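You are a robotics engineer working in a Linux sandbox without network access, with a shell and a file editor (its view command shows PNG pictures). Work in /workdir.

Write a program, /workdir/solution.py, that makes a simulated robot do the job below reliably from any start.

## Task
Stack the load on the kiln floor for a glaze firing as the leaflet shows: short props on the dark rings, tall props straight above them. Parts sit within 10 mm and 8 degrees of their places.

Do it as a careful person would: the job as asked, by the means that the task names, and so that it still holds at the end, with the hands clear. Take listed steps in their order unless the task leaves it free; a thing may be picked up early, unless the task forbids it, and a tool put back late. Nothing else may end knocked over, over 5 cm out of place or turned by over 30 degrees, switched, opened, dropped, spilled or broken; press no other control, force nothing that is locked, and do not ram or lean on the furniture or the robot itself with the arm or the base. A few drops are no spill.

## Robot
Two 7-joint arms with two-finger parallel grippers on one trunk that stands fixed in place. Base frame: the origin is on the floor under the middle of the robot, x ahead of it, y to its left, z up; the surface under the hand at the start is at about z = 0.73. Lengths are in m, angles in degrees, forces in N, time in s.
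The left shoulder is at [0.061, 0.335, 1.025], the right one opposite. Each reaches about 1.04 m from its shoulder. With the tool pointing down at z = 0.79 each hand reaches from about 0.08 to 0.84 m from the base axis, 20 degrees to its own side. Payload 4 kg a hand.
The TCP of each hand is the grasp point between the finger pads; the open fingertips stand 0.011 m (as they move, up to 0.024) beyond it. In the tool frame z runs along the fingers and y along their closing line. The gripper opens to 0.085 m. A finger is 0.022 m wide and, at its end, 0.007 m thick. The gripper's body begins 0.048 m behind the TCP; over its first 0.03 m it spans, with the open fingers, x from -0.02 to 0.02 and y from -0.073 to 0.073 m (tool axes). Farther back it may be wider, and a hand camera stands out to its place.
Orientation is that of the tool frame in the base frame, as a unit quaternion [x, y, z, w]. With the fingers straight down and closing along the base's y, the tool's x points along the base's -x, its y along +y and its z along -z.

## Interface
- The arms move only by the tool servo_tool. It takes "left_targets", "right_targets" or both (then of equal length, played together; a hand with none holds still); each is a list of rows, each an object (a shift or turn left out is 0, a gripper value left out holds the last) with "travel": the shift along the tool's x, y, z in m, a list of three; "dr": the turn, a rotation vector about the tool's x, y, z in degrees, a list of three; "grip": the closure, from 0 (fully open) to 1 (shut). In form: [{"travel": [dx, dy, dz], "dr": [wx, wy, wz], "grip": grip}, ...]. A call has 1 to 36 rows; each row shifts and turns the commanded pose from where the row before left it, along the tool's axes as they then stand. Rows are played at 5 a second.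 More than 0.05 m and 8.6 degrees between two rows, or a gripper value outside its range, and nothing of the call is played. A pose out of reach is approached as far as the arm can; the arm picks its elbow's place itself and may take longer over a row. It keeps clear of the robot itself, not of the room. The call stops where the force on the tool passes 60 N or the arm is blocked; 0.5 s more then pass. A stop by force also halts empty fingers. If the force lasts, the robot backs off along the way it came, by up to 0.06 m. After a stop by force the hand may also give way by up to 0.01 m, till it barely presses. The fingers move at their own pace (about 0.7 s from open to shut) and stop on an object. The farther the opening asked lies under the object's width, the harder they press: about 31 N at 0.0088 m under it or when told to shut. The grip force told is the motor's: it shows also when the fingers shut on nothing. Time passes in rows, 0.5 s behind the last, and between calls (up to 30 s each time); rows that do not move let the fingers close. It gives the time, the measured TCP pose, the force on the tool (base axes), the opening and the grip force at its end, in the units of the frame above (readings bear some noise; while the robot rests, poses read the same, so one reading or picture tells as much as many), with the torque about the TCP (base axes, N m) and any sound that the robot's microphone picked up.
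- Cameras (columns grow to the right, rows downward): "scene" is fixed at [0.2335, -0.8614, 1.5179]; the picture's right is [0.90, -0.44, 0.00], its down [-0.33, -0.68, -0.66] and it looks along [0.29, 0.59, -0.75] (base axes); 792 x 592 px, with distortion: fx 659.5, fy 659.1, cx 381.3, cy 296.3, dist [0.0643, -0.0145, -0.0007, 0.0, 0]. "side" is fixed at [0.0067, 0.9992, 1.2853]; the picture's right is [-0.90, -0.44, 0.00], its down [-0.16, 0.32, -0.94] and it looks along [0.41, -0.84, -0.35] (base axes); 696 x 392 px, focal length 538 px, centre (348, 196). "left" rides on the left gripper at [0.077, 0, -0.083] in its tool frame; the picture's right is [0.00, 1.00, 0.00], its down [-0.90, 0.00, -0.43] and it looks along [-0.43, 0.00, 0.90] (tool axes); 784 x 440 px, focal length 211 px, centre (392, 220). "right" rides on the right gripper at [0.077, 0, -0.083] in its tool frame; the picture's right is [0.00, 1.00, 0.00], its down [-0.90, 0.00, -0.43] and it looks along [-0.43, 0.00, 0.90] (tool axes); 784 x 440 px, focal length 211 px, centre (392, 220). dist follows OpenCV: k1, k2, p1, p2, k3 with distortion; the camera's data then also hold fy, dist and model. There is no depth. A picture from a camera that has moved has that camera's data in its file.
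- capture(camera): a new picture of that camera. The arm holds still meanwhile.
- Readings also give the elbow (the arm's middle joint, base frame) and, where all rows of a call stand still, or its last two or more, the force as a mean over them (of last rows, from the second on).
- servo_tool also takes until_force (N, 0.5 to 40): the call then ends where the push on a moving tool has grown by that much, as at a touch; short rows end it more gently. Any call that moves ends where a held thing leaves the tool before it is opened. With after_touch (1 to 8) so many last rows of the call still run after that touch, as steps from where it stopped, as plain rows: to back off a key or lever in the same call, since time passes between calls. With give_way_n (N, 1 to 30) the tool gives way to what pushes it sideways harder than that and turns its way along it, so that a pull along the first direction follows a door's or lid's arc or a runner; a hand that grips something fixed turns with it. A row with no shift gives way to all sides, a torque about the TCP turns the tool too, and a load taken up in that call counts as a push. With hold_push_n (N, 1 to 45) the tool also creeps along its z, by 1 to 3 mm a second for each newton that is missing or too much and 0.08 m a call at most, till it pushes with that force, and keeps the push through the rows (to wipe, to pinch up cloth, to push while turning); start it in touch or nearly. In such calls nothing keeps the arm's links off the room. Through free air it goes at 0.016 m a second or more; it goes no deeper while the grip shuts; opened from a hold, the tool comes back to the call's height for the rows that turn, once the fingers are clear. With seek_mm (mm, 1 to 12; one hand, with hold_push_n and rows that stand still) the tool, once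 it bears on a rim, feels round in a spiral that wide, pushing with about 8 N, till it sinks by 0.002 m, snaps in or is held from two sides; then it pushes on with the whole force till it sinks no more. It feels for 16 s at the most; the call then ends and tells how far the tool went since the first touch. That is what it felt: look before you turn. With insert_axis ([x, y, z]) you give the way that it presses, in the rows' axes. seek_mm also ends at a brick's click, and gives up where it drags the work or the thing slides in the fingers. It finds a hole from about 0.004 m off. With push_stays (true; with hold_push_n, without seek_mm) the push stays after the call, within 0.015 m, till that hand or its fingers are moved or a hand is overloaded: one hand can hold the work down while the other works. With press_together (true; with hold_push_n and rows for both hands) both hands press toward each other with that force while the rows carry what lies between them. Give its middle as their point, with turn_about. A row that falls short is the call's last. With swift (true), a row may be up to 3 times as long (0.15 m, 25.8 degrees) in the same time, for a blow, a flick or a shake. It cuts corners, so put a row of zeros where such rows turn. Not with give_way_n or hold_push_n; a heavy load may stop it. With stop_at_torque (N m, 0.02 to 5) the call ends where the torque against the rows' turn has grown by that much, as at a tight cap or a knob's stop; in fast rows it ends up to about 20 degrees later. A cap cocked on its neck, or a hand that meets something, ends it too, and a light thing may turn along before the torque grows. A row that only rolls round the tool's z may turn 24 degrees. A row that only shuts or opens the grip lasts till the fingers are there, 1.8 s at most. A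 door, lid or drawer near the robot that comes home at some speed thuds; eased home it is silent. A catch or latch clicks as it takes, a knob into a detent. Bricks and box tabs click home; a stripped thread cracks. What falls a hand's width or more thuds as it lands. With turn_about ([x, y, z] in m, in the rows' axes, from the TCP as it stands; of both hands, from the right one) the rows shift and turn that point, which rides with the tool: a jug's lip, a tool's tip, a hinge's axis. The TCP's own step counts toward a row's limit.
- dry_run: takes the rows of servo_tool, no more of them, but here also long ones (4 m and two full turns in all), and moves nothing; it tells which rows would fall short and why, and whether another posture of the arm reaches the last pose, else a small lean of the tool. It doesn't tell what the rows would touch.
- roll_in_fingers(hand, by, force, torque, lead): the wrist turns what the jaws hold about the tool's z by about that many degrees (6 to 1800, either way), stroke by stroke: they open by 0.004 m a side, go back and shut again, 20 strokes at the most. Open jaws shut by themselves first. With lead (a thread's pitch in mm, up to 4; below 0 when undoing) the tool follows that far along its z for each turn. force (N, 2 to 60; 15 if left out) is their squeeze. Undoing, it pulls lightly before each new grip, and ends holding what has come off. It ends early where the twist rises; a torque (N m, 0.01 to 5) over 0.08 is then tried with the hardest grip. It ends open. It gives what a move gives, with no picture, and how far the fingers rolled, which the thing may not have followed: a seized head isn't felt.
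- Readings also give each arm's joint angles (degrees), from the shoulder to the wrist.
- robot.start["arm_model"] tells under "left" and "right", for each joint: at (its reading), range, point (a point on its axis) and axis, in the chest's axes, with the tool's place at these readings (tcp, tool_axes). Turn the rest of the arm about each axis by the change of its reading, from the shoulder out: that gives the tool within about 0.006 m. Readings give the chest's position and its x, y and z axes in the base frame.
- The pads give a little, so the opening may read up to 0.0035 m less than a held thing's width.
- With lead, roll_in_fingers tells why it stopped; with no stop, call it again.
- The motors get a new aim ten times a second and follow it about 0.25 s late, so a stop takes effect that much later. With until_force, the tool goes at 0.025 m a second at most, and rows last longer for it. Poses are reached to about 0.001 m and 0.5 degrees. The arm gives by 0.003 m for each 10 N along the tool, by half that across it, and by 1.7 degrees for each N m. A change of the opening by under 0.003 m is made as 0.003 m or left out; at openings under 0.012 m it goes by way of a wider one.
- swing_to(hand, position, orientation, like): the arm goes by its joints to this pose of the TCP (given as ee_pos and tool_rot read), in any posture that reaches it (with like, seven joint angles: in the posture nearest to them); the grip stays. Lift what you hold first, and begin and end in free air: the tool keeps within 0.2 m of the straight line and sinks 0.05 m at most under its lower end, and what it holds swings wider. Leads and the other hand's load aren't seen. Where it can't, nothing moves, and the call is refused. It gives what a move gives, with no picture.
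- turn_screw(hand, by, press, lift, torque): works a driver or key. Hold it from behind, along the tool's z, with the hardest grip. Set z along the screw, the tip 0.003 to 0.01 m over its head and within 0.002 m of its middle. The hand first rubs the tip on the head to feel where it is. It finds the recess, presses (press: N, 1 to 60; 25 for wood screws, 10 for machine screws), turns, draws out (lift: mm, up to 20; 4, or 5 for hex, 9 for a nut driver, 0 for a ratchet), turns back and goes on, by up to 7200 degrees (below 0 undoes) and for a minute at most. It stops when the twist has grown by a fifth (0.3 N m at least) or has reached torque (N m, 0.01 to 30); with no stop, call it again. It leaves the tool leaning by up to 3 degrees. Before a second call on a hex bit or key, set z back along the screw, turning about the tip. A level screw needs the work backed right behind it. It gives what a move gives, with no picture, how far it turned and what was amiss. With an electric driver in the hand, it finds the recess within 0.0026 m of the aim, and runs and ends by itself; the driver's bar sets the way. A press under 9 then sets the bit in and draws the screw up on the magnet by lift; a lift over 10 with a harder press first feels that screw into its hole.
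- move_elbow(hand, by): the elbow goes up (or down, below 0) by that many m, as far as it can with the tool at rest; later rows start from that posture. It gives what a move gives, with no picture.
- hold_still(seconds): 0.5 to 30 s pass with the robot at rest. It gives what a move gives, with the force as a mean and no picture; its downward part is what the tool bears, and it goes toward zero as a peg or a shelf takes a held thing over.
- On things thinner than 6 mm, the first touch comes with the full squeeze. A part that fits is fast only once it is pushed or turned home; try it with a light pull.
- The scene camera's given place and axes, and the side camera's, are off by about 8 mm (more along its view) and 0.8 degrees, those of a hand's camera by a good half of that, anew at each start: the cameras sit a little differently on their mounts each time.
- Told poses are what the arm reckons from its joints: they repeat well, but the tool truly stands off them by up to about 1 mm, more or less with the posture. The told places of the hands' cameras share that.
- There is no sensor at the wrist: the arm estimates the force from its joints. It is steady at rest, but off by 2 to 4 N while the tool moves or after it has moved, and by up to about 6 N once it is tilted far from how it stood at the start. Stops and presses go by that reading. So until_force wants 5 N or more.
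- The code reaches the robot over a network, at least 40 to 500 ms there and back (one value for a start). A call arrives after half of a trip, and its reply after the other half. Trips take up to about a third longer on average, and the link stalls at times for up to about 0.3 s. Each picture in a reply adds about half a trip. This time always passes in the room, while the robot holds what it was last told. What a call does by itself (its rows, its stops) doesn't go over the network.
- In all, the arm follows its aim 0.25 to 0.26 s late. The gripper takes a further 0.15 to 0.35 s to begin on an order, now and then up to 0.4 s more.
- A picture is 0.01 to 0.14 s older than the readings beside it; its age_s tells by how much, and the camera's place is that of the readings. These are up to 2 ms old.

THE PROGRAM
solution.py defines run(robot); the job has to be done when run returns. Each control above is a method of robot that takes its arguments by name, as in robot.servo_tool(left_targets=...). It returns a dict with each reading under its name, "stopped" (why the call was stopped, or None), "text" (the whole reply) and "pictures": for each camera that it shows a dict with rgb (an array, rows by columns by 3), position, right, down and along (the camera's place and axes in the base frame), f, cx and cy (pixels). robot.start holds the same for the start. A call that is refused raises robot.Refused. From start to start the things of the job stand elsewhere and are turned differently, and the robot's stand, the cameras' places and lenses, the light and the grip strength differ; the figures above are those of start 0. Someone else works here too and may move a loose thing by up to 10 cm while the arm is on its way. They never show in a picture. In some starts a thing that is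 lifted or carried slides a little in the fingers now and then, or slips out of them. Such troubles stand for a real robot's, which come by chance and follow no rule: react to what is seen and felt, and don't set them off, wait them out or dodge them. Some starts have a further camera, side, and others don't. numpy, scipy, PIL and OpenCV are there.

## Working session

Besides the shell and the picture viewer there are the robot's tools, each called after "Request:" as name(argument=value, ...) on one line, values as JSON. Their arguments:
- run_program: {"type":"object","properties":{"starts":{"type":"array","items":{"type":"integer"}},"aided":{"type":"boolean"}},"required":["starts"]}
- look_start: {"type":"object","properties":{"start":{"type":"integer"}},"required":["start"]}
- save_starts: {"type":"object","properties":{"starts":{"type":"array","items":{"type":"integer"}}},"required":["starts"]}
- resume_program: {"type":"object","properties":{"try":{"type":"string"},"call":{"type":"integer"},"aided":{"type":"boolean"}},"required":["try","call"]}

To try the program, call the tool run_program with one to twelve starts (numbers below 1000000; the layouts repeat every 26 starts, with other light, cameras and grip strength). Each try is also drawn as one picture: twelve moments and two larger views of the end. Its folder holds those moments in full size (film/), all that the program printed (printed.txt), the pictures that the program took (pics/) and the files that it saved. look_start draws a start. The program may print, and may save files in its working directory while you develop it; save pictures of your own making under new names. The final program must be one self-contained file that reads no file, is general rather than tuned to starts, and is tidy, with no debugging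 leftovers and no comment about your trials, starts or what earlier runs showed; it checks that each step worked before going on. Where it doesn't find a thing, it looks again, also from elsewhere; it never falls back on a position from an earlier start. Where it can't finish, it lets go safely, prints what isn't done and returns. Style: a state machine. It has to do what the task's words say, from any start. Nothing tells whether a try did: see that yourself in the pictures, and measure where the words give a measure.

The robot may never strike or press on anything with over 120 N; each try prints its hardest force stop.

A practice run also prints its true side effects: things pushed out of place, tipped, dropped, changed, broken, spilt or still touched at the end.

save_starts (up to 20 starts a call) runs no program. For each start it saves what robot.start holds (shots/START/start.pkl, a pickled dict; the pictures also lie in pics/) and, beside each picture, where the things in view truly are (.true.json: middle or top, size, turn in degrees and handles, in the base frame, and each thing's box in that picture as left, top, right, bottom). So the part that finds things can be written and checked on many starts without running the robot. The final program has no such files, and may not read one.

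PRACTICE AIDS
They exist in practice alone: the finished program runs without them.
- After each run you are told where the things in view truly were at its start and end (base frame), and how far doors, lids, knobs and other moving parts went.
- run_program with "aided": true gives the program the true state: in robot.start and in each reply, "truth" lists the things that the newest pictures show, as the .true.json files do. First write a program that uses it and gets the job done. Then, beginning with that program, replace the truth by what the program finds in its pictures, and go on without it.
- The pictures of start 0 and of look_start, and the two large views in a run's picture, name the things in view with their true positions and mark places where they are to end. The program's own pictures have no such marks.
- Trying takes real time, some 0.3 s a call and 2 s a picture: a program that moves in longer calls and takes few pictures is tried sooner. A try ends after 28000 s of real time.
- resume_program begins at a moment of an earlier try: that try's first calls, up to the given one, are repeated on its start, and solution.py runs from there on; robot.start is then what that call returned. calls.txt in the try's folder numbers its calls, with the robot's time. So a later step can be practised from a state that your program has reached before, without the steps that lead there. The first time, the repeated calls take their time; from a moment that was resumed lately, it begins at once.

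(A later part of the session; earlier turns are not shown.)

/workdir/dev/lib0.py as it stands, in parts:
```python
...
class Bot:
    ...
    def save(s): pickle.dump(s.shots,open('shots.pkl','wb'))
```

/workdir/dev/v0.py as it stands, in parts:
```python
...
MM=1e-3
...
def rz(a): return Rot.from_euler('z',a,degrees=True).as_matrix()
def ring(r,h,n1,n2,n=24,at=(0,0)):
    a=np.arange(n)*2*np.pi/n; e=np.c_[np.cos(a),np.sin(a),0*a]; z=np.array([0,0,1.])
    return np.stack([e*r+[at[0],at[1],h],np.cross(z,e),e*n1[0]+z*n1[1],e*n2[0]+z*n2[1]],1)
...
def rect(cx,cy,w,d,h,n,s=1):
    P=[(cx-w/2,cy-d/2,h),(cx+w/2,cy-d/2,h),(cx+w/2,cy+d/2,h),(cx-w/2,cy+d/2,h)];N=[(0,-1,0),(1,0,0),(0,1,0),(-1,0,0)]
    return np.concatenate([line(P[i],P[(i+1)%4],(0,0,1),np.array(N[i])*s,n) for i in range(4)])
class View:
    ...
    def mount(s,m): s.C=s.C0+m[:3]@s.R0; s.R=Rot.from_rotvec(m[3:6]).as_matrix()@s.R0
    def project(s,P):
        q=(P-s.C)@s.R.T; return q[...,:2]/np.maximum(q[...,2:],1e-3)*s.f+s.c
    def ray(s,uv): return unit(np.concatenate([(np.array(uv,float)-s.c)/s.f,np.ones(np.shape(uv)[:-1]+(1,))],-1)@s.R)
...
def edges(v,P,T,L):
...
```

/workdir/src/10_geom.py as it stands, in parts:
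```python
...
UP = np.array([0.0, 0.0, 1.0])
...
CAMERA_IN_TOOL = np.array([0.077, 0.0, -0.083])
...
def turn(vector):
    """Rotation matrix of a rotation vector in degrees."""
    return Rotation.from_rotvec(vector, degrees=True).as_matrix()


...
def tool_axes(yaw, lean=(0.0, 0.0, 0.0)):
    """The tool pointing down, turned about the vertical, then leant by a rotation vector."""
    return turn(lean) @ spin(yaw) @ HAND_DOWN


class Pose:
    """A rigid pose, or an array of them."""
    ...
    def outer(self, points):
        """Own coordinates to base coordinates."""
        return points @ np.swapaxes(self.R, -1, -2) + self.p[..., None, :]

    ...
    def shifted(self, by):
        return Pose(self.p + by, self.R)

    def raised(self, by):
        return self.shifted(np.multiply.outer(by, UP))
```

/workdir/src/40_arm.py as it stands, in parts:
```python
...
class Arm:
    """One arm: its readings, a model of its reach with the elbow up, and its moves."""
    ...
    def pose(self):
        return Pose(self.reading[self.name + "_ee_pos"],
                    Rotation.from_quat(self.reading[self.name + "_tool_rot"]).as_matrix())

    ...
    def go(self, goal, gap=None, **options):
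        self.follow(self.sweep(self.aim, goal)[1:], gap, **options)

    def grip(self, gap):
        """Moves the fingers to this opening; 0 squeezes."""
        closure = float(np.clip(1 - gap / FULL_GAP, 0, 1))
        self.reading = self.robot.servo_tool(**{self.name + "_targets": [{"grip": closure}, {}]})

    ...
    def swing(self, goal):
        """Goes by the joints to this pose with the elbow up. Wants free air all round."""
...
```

```bash
cd /workdir; cat src/40_arm.py; cat dev/collect.py
```

```text
# ---------------------------------------------------------------------------------------------
# The arms
# ---------------------------------------------------------------------------------------------

class Halted(Exception):
    """A move ended before its goal."""


class Arm:
    """One arm: its readings, a model of its reach with the elbow up, and its moves."""

    def __init__(self, robot, name):
        self.robot, self.name, self.reading = robot, name, robot.start
        model = robot.start["arm_model"][name]
        joints = np.array(model["point"] + [model["tcp"]]) + robot.start["chest position"]
        self.shoulder = joints[1]
        self.upper, self.fore, self.hand = length(joints[[3, 5, 7]] - joints[[1, 3, 5]])
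        self.side = -np.sign(model["axis"][0][2])
        self.aim = self.pose
        self.mount = np.zeros(6)

    @property
    def pose(self):
        return Pose(self.reading[self.name + "_ee_pos"],
                    Rotation.from_quat(self.reading[self.name + "_tool_rot"]).as_matrix())

    @property
    def gap(self):
        return self.reading[self.name + "_finger_gap"]

    @property
    def joints(self):
        return np.array(self.reading[self.name + "_joint angles"])

    def posture(self, pose):
        """Joint angles, wrist and elbow for these tool poses, with the elbow at its highest."""
        wrist = pose.p - self.hand * pose.axis
        span = wrist - self.shoulder
        far, a, b = length(span), self.upper, self.fore
        outward = unit(span * FLAT)
        lift = angle(span, UP) - np.degrees(np.arccos(np.clip((a * a + far * far - b * b) / (2 * a * far), -1, 1)))
        bend = np.degrees(np.arccos(np.clip((far * far - a * a - b * b) / (2 * a * b), -1, 1)))
        rise = np.radians(lift)[..., None]
        elbow = self.shoulder + a * (np.sin(rise) * outward + np.cos(rise) * UP)
        fore = unit(wrist - elbow)
        hinge = unit(np.cross(fore, pose.axis))
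        joints = [-self.side * heading(span), lift, 0 * lift, bend,
                  self.side * angle_about(np.cross(UP, outward), hinge, fore), angle(fore, pose.axis),
                  self.side * angle_about(hinge, -pose.R[..., 1], pose.axis)]
        return np.stack(joints, -1), wrist, elbow

    def ease(self, pose):
        """Degrees left before a joint's end, a stretched arm or a straight wrist."""
        q = self.posture(pose)[0]
        return np.min([130 - np.abs(q[..., 0]), q[..., 3] - 14, 144 - q[..., 3], 120 - np.abs(q[..., 4]),
                       q[..., 5] - 10, 114 - q[..., 5], 168 - np.abs(q[..., 6])], 0)

    def sweep(self, start, goal):
        """Poses along a straight line, turning the way round that keeps the last joint in range."""
        ends = Pose.join([start, goal])
        lean = tipping(-UP, ends.axis)
        yaw = heading((turn(-lean) @ ends.R @ HAND_DOWN)[..., 0])
        q = self.posture(ends)[0]
        if length(start.p - self.aim.p) < 0.002 and length(turn_vector(start.R.T @ self.aim.R)) < 1:
            q[0] = self.joints
        by_joints = -self.side * np.diff(q[:, 0] + q[:, 6])[0]
        swing = by_joints + wrap(yaw[1] - yaw[0] - by_joints)
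        steps = int(max(length(goal.p - start.p) / 0.025, (abs(swing) + length(lean[1] - lean[0])) / 7.5)) + 1
        t = np.linspace(0, 1, steps + 1)
        return Pose(start.p + np.outer(t, goal.p - start.p),
                    tool_axes(yaw[0] + swing * t, lean[0] + np.outer(t, lean[1] - lean[0])))

    def rows(self, path):
        """The path as rows for the robot, each from the one before."""
        path = Pose.join([self.aim, path])
        steps = path[:-1].inverse() @ path[1:]
        return [{"travel": p.tolist(), "dr": w.tolist()} for p, w in zip(steps.p, turn_vector(steps.R))]

    def reaches(self, path):
        """Asks the robot whether the arm can follow this path from where it is."""
        keep = np.unique(np.linspace(0, len(path) - 1, 36).round().astype(int))
        try:
            reply = self.robot.dry_run(**{self.name + "_targets": self.rows(path[keep])})
        except self.robot.Refused:
            return False
        return "fall short" not in reply["text"]

    def follow(self, path, gap=None, **options):
        """Plays a path and lets the arm come to rest. Raises Halted if it doesn't get to the end."""
        rows = []
        for row in self.rows(path):
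            parts = int(max(length(np.array(row["travel"])) / 0.035, length(np.array(row["dr"])) / 8.2)) + 1
            rows += [{key: [x / parts for x in value] for key, value in row.items()} for _ in range(parts)]
        if gap is not None:
            rows[0]["grip"] = float(np.clip(1 - gap / FULL_GAP, 0, 1))
        rows += [{}, {}]
        for first in range(0, len(rows), 36):
            self.reading = self.robot.servo_tool(**{self.name + "_targets": rows[first:first + 36]}, **options)
            if self.reading["stopped"] or "out of reach" in self.reading["text"]:
                break
        goal, now = Pose.join([path])[-1], self.pose
        miss, twist = length(now.p - goal.p), length(turn_vector(goal.R.T @ now.R))
        if self.reading["stopped"] or miss > 0.006 or twist > 3:
            self.aim = now
            raise Halted(self.reading["stopped"] or "the %s arm fell short" % self.name)
        self.aim = goal if miss < 0.002 and twist < 1 else now

    def go(self, goal, gap=None, **options):
        self.follow(self.sweep(self.aim, goal)[1:], gap, **options)

    def grip(self, gap):
        """Moves the fingers to this opening; 0 squeezes."""
        closure = float(np.clip(1 - gap / FULL_GAP, 0, 1))
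        self.reading = self.robot.servo_tool(**{self.name + "_targets": [{"grip": closure}, {}]})

    def cramped(self):
        """Whether the posture has drifted far from elbow-up."""
        return abs(self.joints[2]) > 50 or self.joints[5] < 5 or abs(self.joints[4]) > 120

    def swing(self, goal):
        """Goes by the joints to this pose with the elbow up. Wants free air all round."""
        try:
            self.reading = self.robot.swing_to(
                hand=self.name, position=goal.p.tolist(), like=self.posture(goal)[0].tolist(),
                orientation=Rotation.from_matrix(goal.R).as_quat().tolist())
        except self.robot.Refused as why:
            raise Halted(str(why))
        self.aim = self.pose
import pickle
def run(robot):
    log=[]; T=robot.start['truth']
    F=[t for t in T if t['name']=='kiln floor'][0]; xf,yf,_=F['centre']; P=np.array([xf,yf,0.784])
    arms=[Arm(robot,h) for h in('left','right')]
    def shot(a,tag):
        r=robot.capture(camera=a.name)
        print(a.name,tag,a.reading['t'],a.joints,((a.pose.p-a.aim.p)*1000).round(1),a.ease(a.pose).round())
        log.append(dict(cam=a.name,tag=tag,pic=r['pictures'][a.name],truth=r.get('truth'),read={k:v for k,v in a.reading.items() if k not in('pictures','truth','arm_model')}))
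    def cam(c,R): return Pose(np.array(c)-R@CAMERA_IN_TOOL,R)
    for a in arms:
        a.go(a.aim.raised(1.1-a.aim.p[2]))
        a.swing(Pose([0.38,0.47*a.side,1.1],tool_axes(110*a.side)))
    for a in arms:
        g=a.side
        d=unit((P-a.shoulder)*FLAT); az=heading(d); L=np.cross(d,UP)
        a.go(Pose([0.38,0.08*g,1.08],tool_axes(100*g))); shot(a,'first')
        for yaw,lean,D in[(50,0,0.23),(130,28,0.26),(230,-28,0.26),(290,0,0.29)]:
            for rad in (0,8,-8,16,-16,24,32):
                R=tool_axes(az+yaw*g,d*lean*g+L*rad)
                q=cam(P-D*R@[-0.12,0,0.993],R)
                if a.ease(q)>8: break
            try: a.go(q);shot(a,'cal')
            except Halted as e: print('HALT',e)
        for dx,dy in [(0.11,0.12),(0.11,0.28),(0.11,0.44),(-0.06,0.44),(-0.06,0.28),(-0.06,0.12)]:
            try: a.go(cam([xf+dx,yf+dy*g,1.0],tool_axes(180*g)));shot(a,'sur')
            except Halted as e: print('HALT',e)
        for t in T:
            if (t['tilt']>5 or 'cone' in t['name']) and (t['centre'][1]-yf)*g>0:
                c=np.array(t['centre']);az=heading(c-a.shoulder)
                try:
                    for yaw in (130,230):
                        for lean in (0,10,20,30):
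                            R=tool_axes(az+yaw*g,np.cross(UP,unit((c-a.shoulder)*FLAT))*lean)
                            q=Pose(c-0.11*R[:,2],R)
                            if a.ease(q)>3: break
                        a.go(q);shot(a,'near')
                    a.go(a.aim.raised(0.06))
                except Halted as e: print('HALT',e)
        a.go(a.aim.raised(1.08-a.aim.p[2]))
        a.go(Pose([0.38,0.47*g,1.1],tool_axes(180*g)))
    pickle.dump(dict(shots=log,truth=T,start=robot.start['pictures']),open('shots.pkl','wb'))
```

```bash
cd /workdir; cat dev/v0.py; cat dev/c0.py; cat dev/tr.py; cat dev/grid.py
```

```text
import numpy as np, cv2, pickle
from scipy.spatial.transform import Rotation as Rot
from scipy.optimize import least_squares
MM=1e-3
def unit(v): return v/np.maximum(np.linalg.norm(v,axis=-1,keepdims=True),1e-12)
def rz(a): return Rot.from_euler('z',a,degrees=True).as_matrix()
def ring(r,h,n1,n2,n=24,at=(0,0)):
    a=np.arange(n)*2*np.pi/n; e=np.c_[np.cos(a),np.sin(a),0*a]; z=np.array([0,0,1.])
    return np.stack([e*r+[at[0],at[1],h],np.cross(z,e),e*n1[0]+z*n1[1],e*n2[0]+z*n2[1]],1)
def line(a,b,n1,n2,n):
    a,b=np.array(a,float),np.array(b,float);t=(np.arange(n)+.5)[:,None]/n
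    return np.stack(np.broadcast_arrays(a+(b-a)*t,unit(b-a),np.array(n1,float),np.array(n2,float)),1)
def rect(cx,cy,w,d,h,n,s=1):
    P=[(cx-w/2,cy-d/2,h),(cx+w/2,cy-d/2,h),(cx+w/2,cy+d/2,h),(cx-w/2,cy+d/2,h)];N=[(0,-1,0),(1,0,0),(0,1,0),(-1,0,0)]
    return np.concatenate([line(P[i],P[(i+1)%4],(0,0,1),np.array(N[i])*s,n) for i in range(4)])
class View:
    def __init__(s,pic):
        s.rgb=pic['rgb'];s.img=cv2.GaussianBlur(pic['rgb'].astype(np.float32),(0,0),0.7)
        s.C0=np.array(pic['position']);s.R0=Rot.from_matrix([pic['right'],pic['down'],pic['along']]).as_matrix();s.f=pic['f'];s.c=np.array([pic['cx'],pic['cy']])-.5
        s.mount(np.zeros(6))
        s.free=np.ones((440,784),np.uint8)
        cv2.fillPoly(s.free,[np.int32([[20,440],[150,320],[225,300],[280,245],[316,245],[316,300],[290,370],[495,370],[460,300],[460,245],[500,245],[555,300],[640,320],[765,440]])],0)
    def mount(s,m): s.C=s.C0+m[:3]@s.R0; s.R=Rot.from_rotvec(m[3:6]).as_matrix()@s.R0
    def project(s,P):
        q=(P-s.C)@s.R.T; return q[...,:2]/np.maximum(q[...,2:],1e-3)*s.f+s.c
    def ray(s,uv): return unit(np.concatenate([(np.array(uv,float)-s.c)/s.f,np.ones(np.shape(uv)[:-1]+(1,))],-1)@s.R)
    def at(s,im,uv):
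        m=uv.reshape(-1,uv.shape[-2],2).astype(np.float32)
        return cv2.remap(im,m,None,cv2.INTER_LINEAR).reshape(uv.shape[:-1]+im.shape[2:])
def edges(v,P,T,L):
    uv=v.project(P);m=np.cross(P-v.C,T)@v.R.T;n=unit(m[:,:2])
    d=np.arange(-L-1,L+1.01,.25)
    pts=uv[:,None]+d[None,:,None]*n[:,None]
    pr=v.at(v.img,pts);ok=v.at(v.free,pts).min(1)>0
    g=np.linalg.norm(pr[:,4:]-pr[:,:-4],axis=-1);d=d[2:-2]
    pk=(g[:,1:-1]>=g[:,2:])&(g[:,1:-1]>=g[:,:-2])
    k=np.argmax(pk*np.sqrt(g[:,1:-1])*np.exp(-.5*(d[1:-1]/L)**2),1)+1;i=np.arange(len(k))
    w=np.exp(-.5*((d[None]-d[k][:,None])/1.0)**2)*np.maximum(g-.6*g[i,k][:,None],0)
    off=(w*d).sum(1)/(w.sum(1)+1e-9)
    return uv+off[:,None]*n,n,ok*pk[i,k-1]*np.clip(g[i,k]/15,0,1)
exec(open('dev/v0.py').read())
D=pickle.load(open('runs/007_start0/shots.pkl','rb'))
V=[(View(s['pic']),s['cam'],s['tag']) for s in D['shots']]
V=[v for v in V if v[2]=='cal']+[V[4],V[9],V[14],V[19]]
def model(g):
    w,d,u,v1,v2,ri,ro=g*MM
    return np.concatenate([rect(0,0,w,d,0,16)]+[ring(r,0,(0,1),(0,1),16,at) for at in((u,v1),(-u,v1),(0,v2)) for r in (ri,ro)])
x=np.r_[0.57,-0.1,0.784,-90,np.zeros(12),214,174,66,-46,48,14,16,0,0,0]
def pts(x,v,h):
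    v.f=211.3+x[23];v.c=np.array([391.5,219.5])+x[24:26]
    v.mount(x[4:10] if h=='left' else x[10:16]);M=model(x[16:23]);R=rz(x[3]);return M[:,0]@R.T+x[:3],M[:,1]@R.T
for it,L in enumerate((14,10,6,4,3,2,1.5,1.5,1.5)):
    E=[edges(v,*pts(x,v,h),L) for v,h,_ in V]
    def res(x):
        r=[((v.project(pts(x,v,h)[0])-e[0])*e[1]).sum(1)*e[2] for (v,h,_),e in zip(V,E)]
        return np.r_[np.concatenate(r),(x[16:23]-[214,174,66,-46,48,14,16])*(100 if it<5 else .01),x[23:]*(100 if it<7 else 0.01)]
    o=least_squares(res,x,loss='cauchy',f_scale=max(L/5,.3),x_scale='jac');x=o.x
    print(L,np.median(np.abs(o.fun[o.fun!=0])).round(3),x[:4].round(4),(x[4:16]*1000).round(1),x[16:].round(2))
ims=[]
for v,h,_ in V[:6]:
    im=cv2.resize(v.rgb[:,:,::-1],None,fx=2,fy=2,interpolation=cv2.INTER_CUBIC)
    for p in v.project(pts(x,v,h)[0]): cv2.circle(im,tuple(np.int32(p*2+1)),1,(255,0,0),-1)
    ims.append(im[:600,450:1110])
cv2.imwrite('view/a.png',np.vstack([np.hstack(ims[:3]),np.hstack(ims[3:])]))
np.save('dev/x0.npy',x)
import json,glob,sys
def truth(s):
    out=[]
    for f in glob.glob(f'shots/{s}/pics/*.true.json'):
        for t in json.load(open(f))['things']:
            if not any(o['name']==t['name'] and o['centre']==t['centre'] for o in out): out.append(t)
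    return sorted(out,key=lambda t:(t['name'],t['centre'][1]))
if __name__=='__main__':
  for s in range(40):
    T=truth(s)
    print('==',s,len(T), ' | '.join(f"{t['name'].split()[0][:5]}{t['name'].split()[-1][:4]} {t['centre'][0]:.2f},{t['centre'][1]:.2f}"+(f" z{t['centre'][2]:.3f} y{t['yaw']:.0f}" if 'floor' in t['name'] or 'batt' in t['name'] else '')+(f" TILT{t['tilt']:.0f}" if t['tilt']>3 else '') for t in T))
import sys,cv2,numpy as np
out=sys.argv[1]; cols=int(sys.argv[2]); z=float(sys.argv[3]); fs=sys.argv[4:]
ims=[]
for f in fs:
    im=cv2.imread(f); im=cv2.resize(im,(int(784*z),int(784*z*im.shape[0]/im.shape[1])),interpolation=cv2.INTER_CUBIC if z>1 else cv2.INTER_AREA)
    cv2.putText(im,f.split('/')[-1],(3,14),0,0.5,(0,255,0),1); ims.append(im)
h=max(i.shape[0] for i in ims); ims=[np.pad(i,((0,h-i.shape[0]),(0,0),(0,0))) for i in ims]
while len(ims)%cols: ims.append(ims[0]*0)
cv2.imwrite(out,np.vstack([np.hstack(ims[i:i+cols]) for i in range(0,len(ims),cols)]))
```

View /workdir/view/fused2.png

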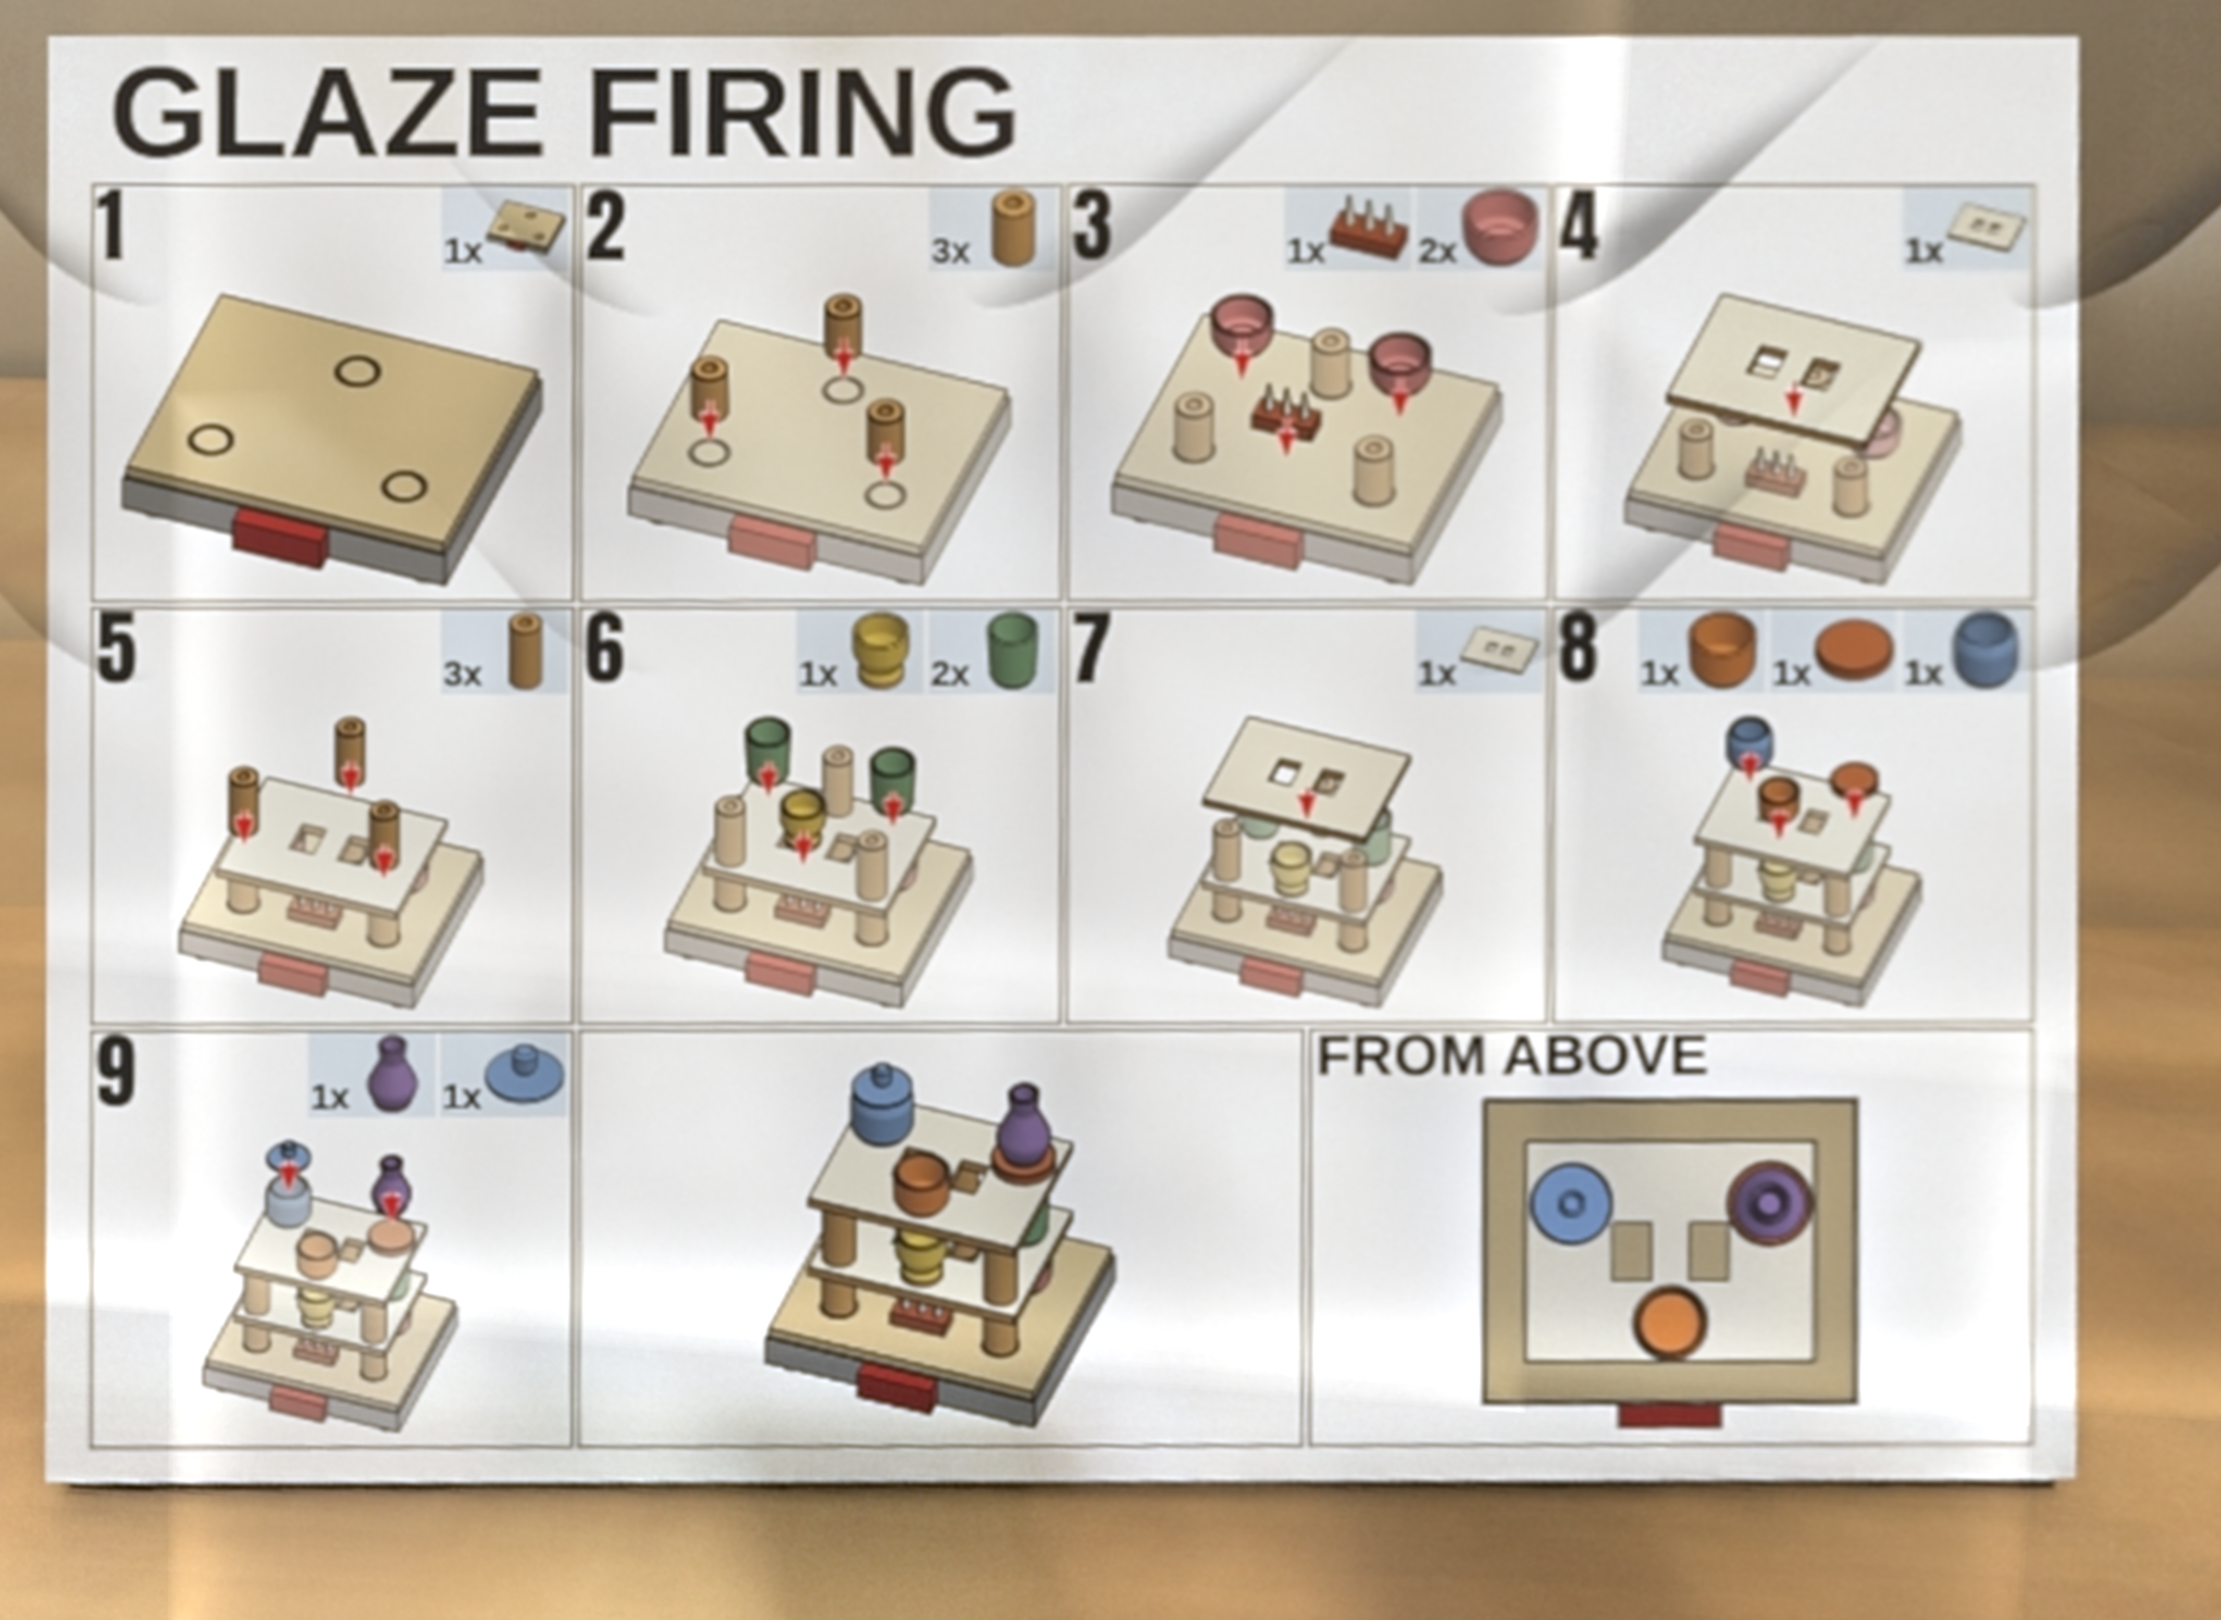

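```bash
cd /workdir; ls runs/008_start3 runs/008_start3/pics | head -80; python3 -c "
import pickle
D=pickle.load(open('runs/008_start3/shots.pkl','rb'))
for i,s in enumerate(D['shots']): print(i,s['cam'],s['tag'],[round(x,3) for x in s['pic']['position']])
for t in D['truth']: print(t)
"
```

```text
runs/008_start3:
calls.txt
film
film.png
pics
printed.txt
shots.pkl
solution.py

runs/008_start3/pics:
000_left.json
000_left.png
000_right.json
000_right.png
000_scene.json
000_scene.png
000_side.json
000_side.png
008_left.json
008_left.png
010_left.json
010_left.png
013_left.json
013_left.png
016_left.json
016_left.png
018_left.json
018_left.png
021_left.json
021_left.png
023_left.json
023_left.png
026_left.json
026_left.png
028_left.json
028_left.png
031_left.json
031_left.png
033_left.json
033_left.png
036_left.json
036_left.png
038_left.json
038_left.png
043_left.json
043_left.png
045_left.json
045_left.png
052_right.json
052_right.png
055_right.json
055_right.png
057_right.json
057_right.png
060_right.json
060_right.png
062_right.json
062_right.png
065_right.json
065_right.png
067_right.json
067_right.png
070_right.json
070_right.png
072_right.json
072_right.png
074_right.json
074_right.png
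077_right.json
077_right.png
079_right.json
079_right.png
082_right.json
082_right.png
085_right.json
085_right.png
088_right.json
088_right.png
0 left first [np.float64(0.393), np.float64(0.004), np.float64(1.164)]
1 left cal [np.float64(0.384), np.float64(-0.052), np.float64(1.014)]
2 left cal [np.float64(0.319), np.float64(-0.161), np.float64(1.002)]
3 left cal [np.float64(0.53), np.float64(0.03), np.float64(1.001)]
4 left cal [np.float64(0.427), np.float64(-0.02), np.float64(1.072)]
5 left sur [np.float64(0.521), np.float64(0.069), np.float64(1.0)]
6 left sur [np.float64(0.522), np.float64(0.23), np.float64(1.0)]
7 left sur [np.float64(0.522), np.float64(0.39), np.float64(0.999)]
8 left sur [np.float64(0.353), np.float64(0.39), np.float64(1.0)]
9 left sur [np.float64(0.351), np.float64(0.23), np.float64(1.0)]
10 left sur [np.float64(0.35), np.float64(0.07), np.float64(1.001)]
11 left near [np.float64(0.449), np.float64(0.34), np.float64(0.935)]
12 left near [np.float64(0.429), np.float64(0.457), np.float64(0.935)]
13 left near [np.float64(0.236), np.float64(0.044), np.float64(0.951)]
14 left near [np.float64(0.325), np.float64(0.121), np.float64(0.95)]
15 right first [np.float64(0.394), np.float64(-0.006), np.float64(1.163)]
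16 right cal [np.float64(0.388), np.float64(-0.046), np.float64(1.012)]
17 right cal [np.float64(0.339), np.float64(0.071), np.float64(1.002)]
18 right cal [np.float64(0.516), np.float64(-0.15), np.float64(1.003)]
19 right cal [np.float64(0.422), np.float64(-0.085), np.float64(1.073)]
20 right sur [np.float64(0.522), np.float64(-0.171), np.float64(1.001)]
21 right sur [np.float64(0.523), np.float64(-0.332), np.float64(1.002)]
22 right sur [np.float64(0.523), np.float64(-0.492), np.float64(1.002)]
23 right sur [np.float64(0.353), np.float64(-0.492), np.float64(1.001)]
24 right sur [np.float64(0.352), np.float64(-0.332), np.float64(1.001)]
25 right sur [np.float64(0.352), np.float64(-0.172), np.float64(1.001)]
26 right near [np.float64(0.316), np.float64(-0.477), np.float64(0.937)]
27 right near [np.float64(0.242), np.float64(-0.567), np.float64(0.936)]
28 right near [np.float64(0.499), np.float64(-0.464), np.float64(0.943)]
29 right near [np.float64(0.453), np.float64(-0.572), np.float64(0.943)]
{'name': 'kiln floor', 'centre': [0.413, -0.05, 0.761], 'size': [0.22, 0.194, 0.045], 'yaw': -90.0, 'tilt': 0, 'foot_top_z': [0.739, 0.784]}
{'name': 'short kiln prop', 'centre': [0.222, 0.233, 0.76], 'size': [0.026, 0.026, 0.042], 'yaw': 0.0, 'tilt': 0, 'foot_top_z': [0.739, 0.781]}
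{'name': 'short kiln prop', 'centre': [0.391, 0.391, 0.743], 'size': [0.026, 0.026, 0.042], 'yaw': -2.0, 'tilt': 90, 'foot_top_z': [0.726, 0.76]}
{'name': 'short kiln prop', 'centre': [0.254, 0.172, 0.76], 'size': [0.026, 0.026, 0.042], 'yaw': 73.0, 'tilt': 0, 'foot_top_z': [0.739, 0.781]}
{'name': 'vented kiln batt', 'centre': [0.455, 0.205, 0.751], 'size': [0.17, 0.13, 0.009], 'yaw': -90.0, 'tilt': 0, 'foot_top_z': [0.747, 0.756]}
{'name': 'tall kiln prop', 'centre': [0.267, -0.298, 0.77], 'size': [0.026, 0.026, 0.062], 'yaw': 98.0, 'tilt': 0, 'foot_top_z': [0.739, 0.801]}
{'name': 'tall kiln prop', 'centre': [0.24, -0.488, 0.743], 'size': [0.026, 0.026, 0.062], 'yaw': 180.0, 'tilt': 90, 'foot_top_z': [0.727, 0.758]}
{'name': 'tall kiln prop', 'centre': [0.238, -0.347, 0.77], 'size': [0.026, 0.026, 0.062], 'yaw': -24.0, 'tilt': 0, 'foot_top_z': [0.739, 0.801]}
{'name': 'vented kiln batt', 'centre': [0.455, -0.305, 0.751], 'size': [0.17, 0.13, 0.009], 'yaw': -90.0, 'tilt': 0, 'foot_top_z': [0.747, 0.756]}
{'name': 'salt dish', 'centre': [0.309, 0.33, 0.752], 'size': [0.044, 0.044, 0.026], 'yaw': -116.0, 'tilt': 0, 'foot_top_z': [0.739, 0.765]}
{'name': 'small tumbler', 'centre': [0.333, -0.352, 0.764], 'size': [0.04, 0.04, 0.05], 'yaw': -9.0, 'tilt': 0, 'foot_top_z': [0.739, 0.789]}
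{'name': 'salt dish', 'centre': [0.33, 0.225, 0.752], 'size': [0.044, 0.044, 0.026], 'yaw': -90.0, 'tilt': 0, 'foot_top_z': [0.739, 0.765]}
{'name': 'small tumbler', 'centre': [0.43, -0.496, 0.749], 'size': [0.04, 0.04, 0.05], 'yaw': -5.0, 'tilt': 88, 'foot_top_z': [0.72, 0.778]}
{'name': 'cone pack', 'centre': [0.25, 0.12, 0.756], 'size': [0.044, 0.02, 0.035], 'yaw': -90.0, 'tilt': 0, 'foot_top_z': [0.739, 0.774]}
{'name': 'egg cup', 'centre': [0.319, -0.293, 0.76], 'size': [0.04, 0.04, 0.042], 'yaw': -170.0, 'tilt': 0, 'foot_top_z': [0.739, 0.781]}
{'name': 'little jar', 'centre': [0.331, 0.158, 0.76], 'size': [0.048, 0.048, 0.042], 'yaw': 0.0, 'tilt': 0, 'foot_top_z': [0.739, 0.781]}
```

```bash
cd /workdir; python3 dev/grid.py view/a.png 2 1.2 runs/008_start3/pics/{021,023,028,031,065,067,074,077}_*.png
```

```text
(no output)
```

View /workdir/view/a.png

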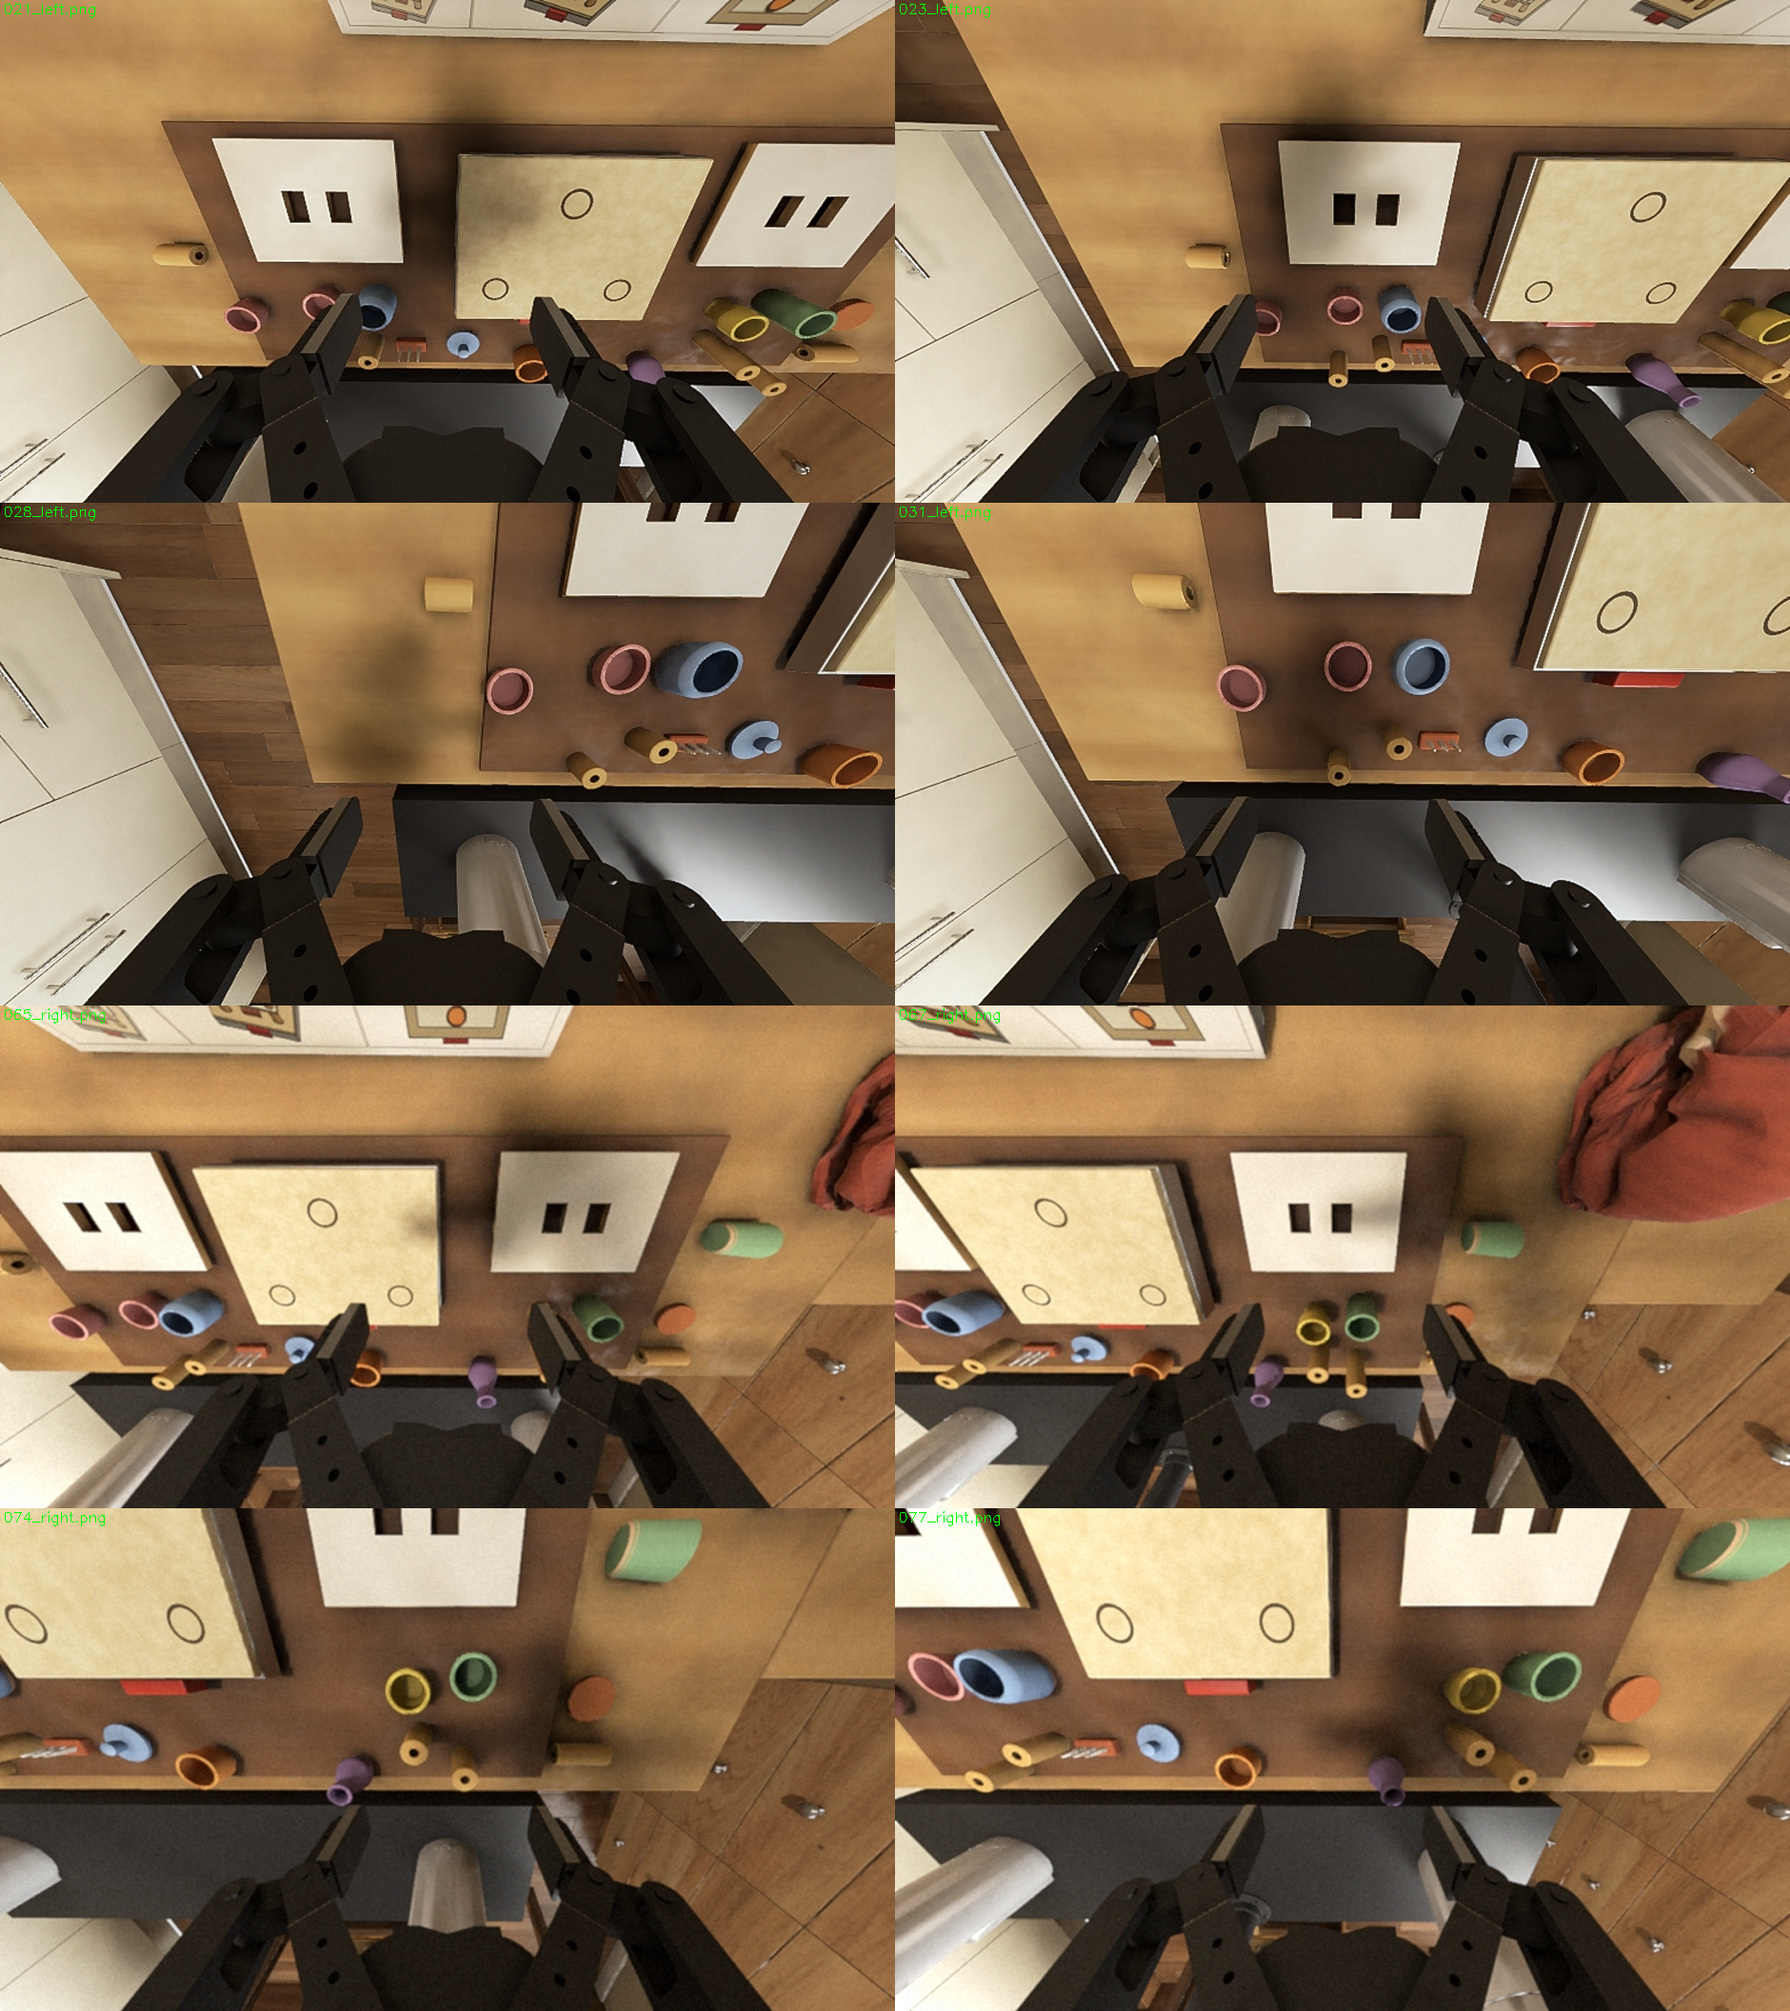

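```bash
cd /workdir; cat > dev/c1.py <<'E'
exec(open('dev/v0.py').read())
import sys
D=pickle.load(open('runs/008_start3/shots.pkl','rb'))
A=[(View(s['pic']),s['cam'],s['tag']) for s in D['shots']]
V=[v for v in A if v[2]=='cal']
def model(g):
    w,d,u,v1,v2,ri,ro=g*MM
    return np.concatenate([rect(0,0,w,d,0,16)]+[ring(r,0,(0,1),(0,1),16,at) for at in((u,v1),(-u,v1),(0,v2)) for r in (ri,ro)])
x=np.r_[0.42,-0.05,0.784,-90,np.zeros(12),214,174,66,-47,47,13,15.5]
def pts(x,v,h):
    v.mount(x[4:10] if h=='left' else x[10:16]);M=model(x[16:23]);R=rz(x[3]);return M[:,0]@R.T+x[:3],M[:,1]@R.T
for it,L in enumerate((14,10,6,4,3,2,1.5,1.5,1.5)):
    E=[edges(v,*pts(x,v,h),L) for v,h,_ in V]
    def res(x):
        r=[((v.project(pts(x,v,h)[0])-e[0])*e[1]).sum(1)*e[2] for (v,h,_),e in zip(V,E)]
        return np.r_[np.concatenate(r),(x[16:23]-[214,174,66,-47,47,13,15.5])*(100 if it<5 else .01)]
    o=least_squares(res,x,loss='cauchy',f_scale=max(L/5,.3),x_scale='jac');x=o.x
print(L,np.median(np.abs(o.fun[o.fun!=0])).round(3),x[:4].round(4),(x[4:16]*1000).round(1),x[16:].round(2))
for v,h,_ in A: pts(x,v,h)
def tri(*obs):
    M=np.zeros((3,3));b=np.zeros(3)
    for i,u,w in obs:
        v=A[i][0];r=v.ray([u,w]);Q=np.eye(3)-np.outer(r,r);M+=Q;b+=Q@v.C
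    return np.linalg.solve(M,b).round(4)
k=784/909.5
def px(i,u,w,col,row): return (i,(u-909.5*col)*k-.5,(w-511*row)*k-.5)
print('lid',tri(px(8,766,750,0,1),px(9,1531,749,1,1),px(25,1177,1772,1,3)))
print('cup',tri(px(8,868,779,0,1),px(9,1627,778,1,1),px(25,1257,1799,1,3),px(24,202,1800,0,3)))
print('vase',tri(px(25,1414,1823,1,3),px(24,346,1823,0,3),px(20,494,1422,0,2)))
print('disc',tri(px(25,1661,1725,1,3),px(24,601,1726,0,3),px(20,686,1338,0,2)))
np.save('dev/x3.npy',x)
E
python3 dev/c1.py
```

```text
1.5 0.327 [ 4.18900e-01 -5.05000e-02  7.83300e-01 -8.95563e+01] [ -7.5   6.1  -6.9 -14.8 -25.6   8.   -1.2  -3.8 -13.6   4.8   0.8   8.5] [222.2  179.18  67.21 -47.89  48.15  13.21  13.2 ]
lid [0.2555 0.041  0.7561]
cup [ 0.2328 -0.0564  0.78  ]
vase [ 0.222  -0.2221  0.8045]
disc [ 0.3087 -0.4922  0.7405]
```

```bash
cd /workdir; cat > dev/prof.py <<'E'
import pickle
def tipz(g): return 0.011+np.sqrt(0.0575**2-(0.037-(0.085-g)/2)**2)-0.044
def run(robot):
    log=[]
    L,R=[Arm(robot,h) for h in('left','right')]
    def shot(a,tag,holder):
        r=robot.capture(camera=a.name)
        log.append(dict(cam=a.name,tag=tag,pic=r['pictures'][a.name],holder=holder.name,hp=holder.pose.p,hR=holder.pose.R,gap=holder.gap))
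    for a in (L,R):
        a.go(a.aim.raised(1.1-a.aim.p[2]))
        a.swing(Pose([0.38,0.47*a.side,1.1],tool_axes(110*a.side)))
    jobs={L:[('dish',0.309,0.330,0.739+.012,.044,90),('jar',0.331,0.158,0.739+.018,.048,90),('lid',0.2555,0.041,0.7515,.016,90),('cone',0.25,0.12,0.742,.02,90),('cup',0.2328,-0.0564,0.755,.044,90)],
          R:[('vase',0.222,-0.2221,0.785,.026,-90),('egg',0.319,-0.293,0.765,.04,-90),('tumbler',0.333,-0.352,0.768,.04,-90),('disc',0.3087,-0.4922,0.7325,.05,-90),('prop',0.267,-0.298,0.775,.026,-135)]}
    for a,b in((L,R),(R,L)):
        g=a.side
        H=np.array([0.50,0.05*g,1.0])
        z=np.array([0,g,0.]);Rb=np.c_[UP,np.cross(z,UP),z]
        Rb=turn([-20*g,0,0])@Rb
        watch=Pose(H-z*0.10-UP*0.02-Rb@CAMERA_IN_TOOL,Rb)
        b.swing(watch.shifted(-z*0.15).raised(0.08)); b.go(watch)
        for name,x,y,zt,w,yaw in jobs[a]:
            try:
                q=Pose([x,y,zt+tipz(w)],tool_axes(yaw))
                over=Pose([x,y,0.92],q.R)
                a.go(Pose([0.36,0.3*g,0.98],q.R),gap=w+0.022); a.go(over); a.go(q.raised(0.07)); shot(a,name+' over',a); a.go(q,until_force=10); a.grip(0); shot(a,name+' held',a)
                a.go(over); a.go(Pose([0.36,0.3*g,0.98],q.R))
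                Rh=tool_axes(-90*g)
                Rh=tool_axes(90*g+180) if 0 else tool_axes(-90*g+360*g)
                a.go(Pose(H+z*0.15,Rh))
                for lean in (0,-40):
                    a.go(Pose(H,turn([lean*g,0,0])@Rh)); shot(b,name+' %d'%lean,a)
                shot(a,name+' own',a)
                a.go(Pose(H+z*0.15,Rh)); a.go(Pose([0.36,0.3*g,0.98],q.R)); a.go(over); a.go(q.raised(0.001)); a.grip(w+0.02); a.go(over)
            except Halted as e: print('HALT',name,e); a.go(a.aim.raised(0.08))
        a.go(Pose([0.38,0.47*g,1.1],tool_axes(110*g)),gap=0.085)
        b.go(watch.shifted(-z*0.15).raised(0.1)); b.swing(Pose([0.38,0.47*b.side,1.1],tool_axes(110*b.side)))
    pickle.dump(log,open('shots.pkl','wb'))
E
cat src/10_geom.py src/40_arm.py dev/prof.py > solution.py
```

```text
(no output)
```

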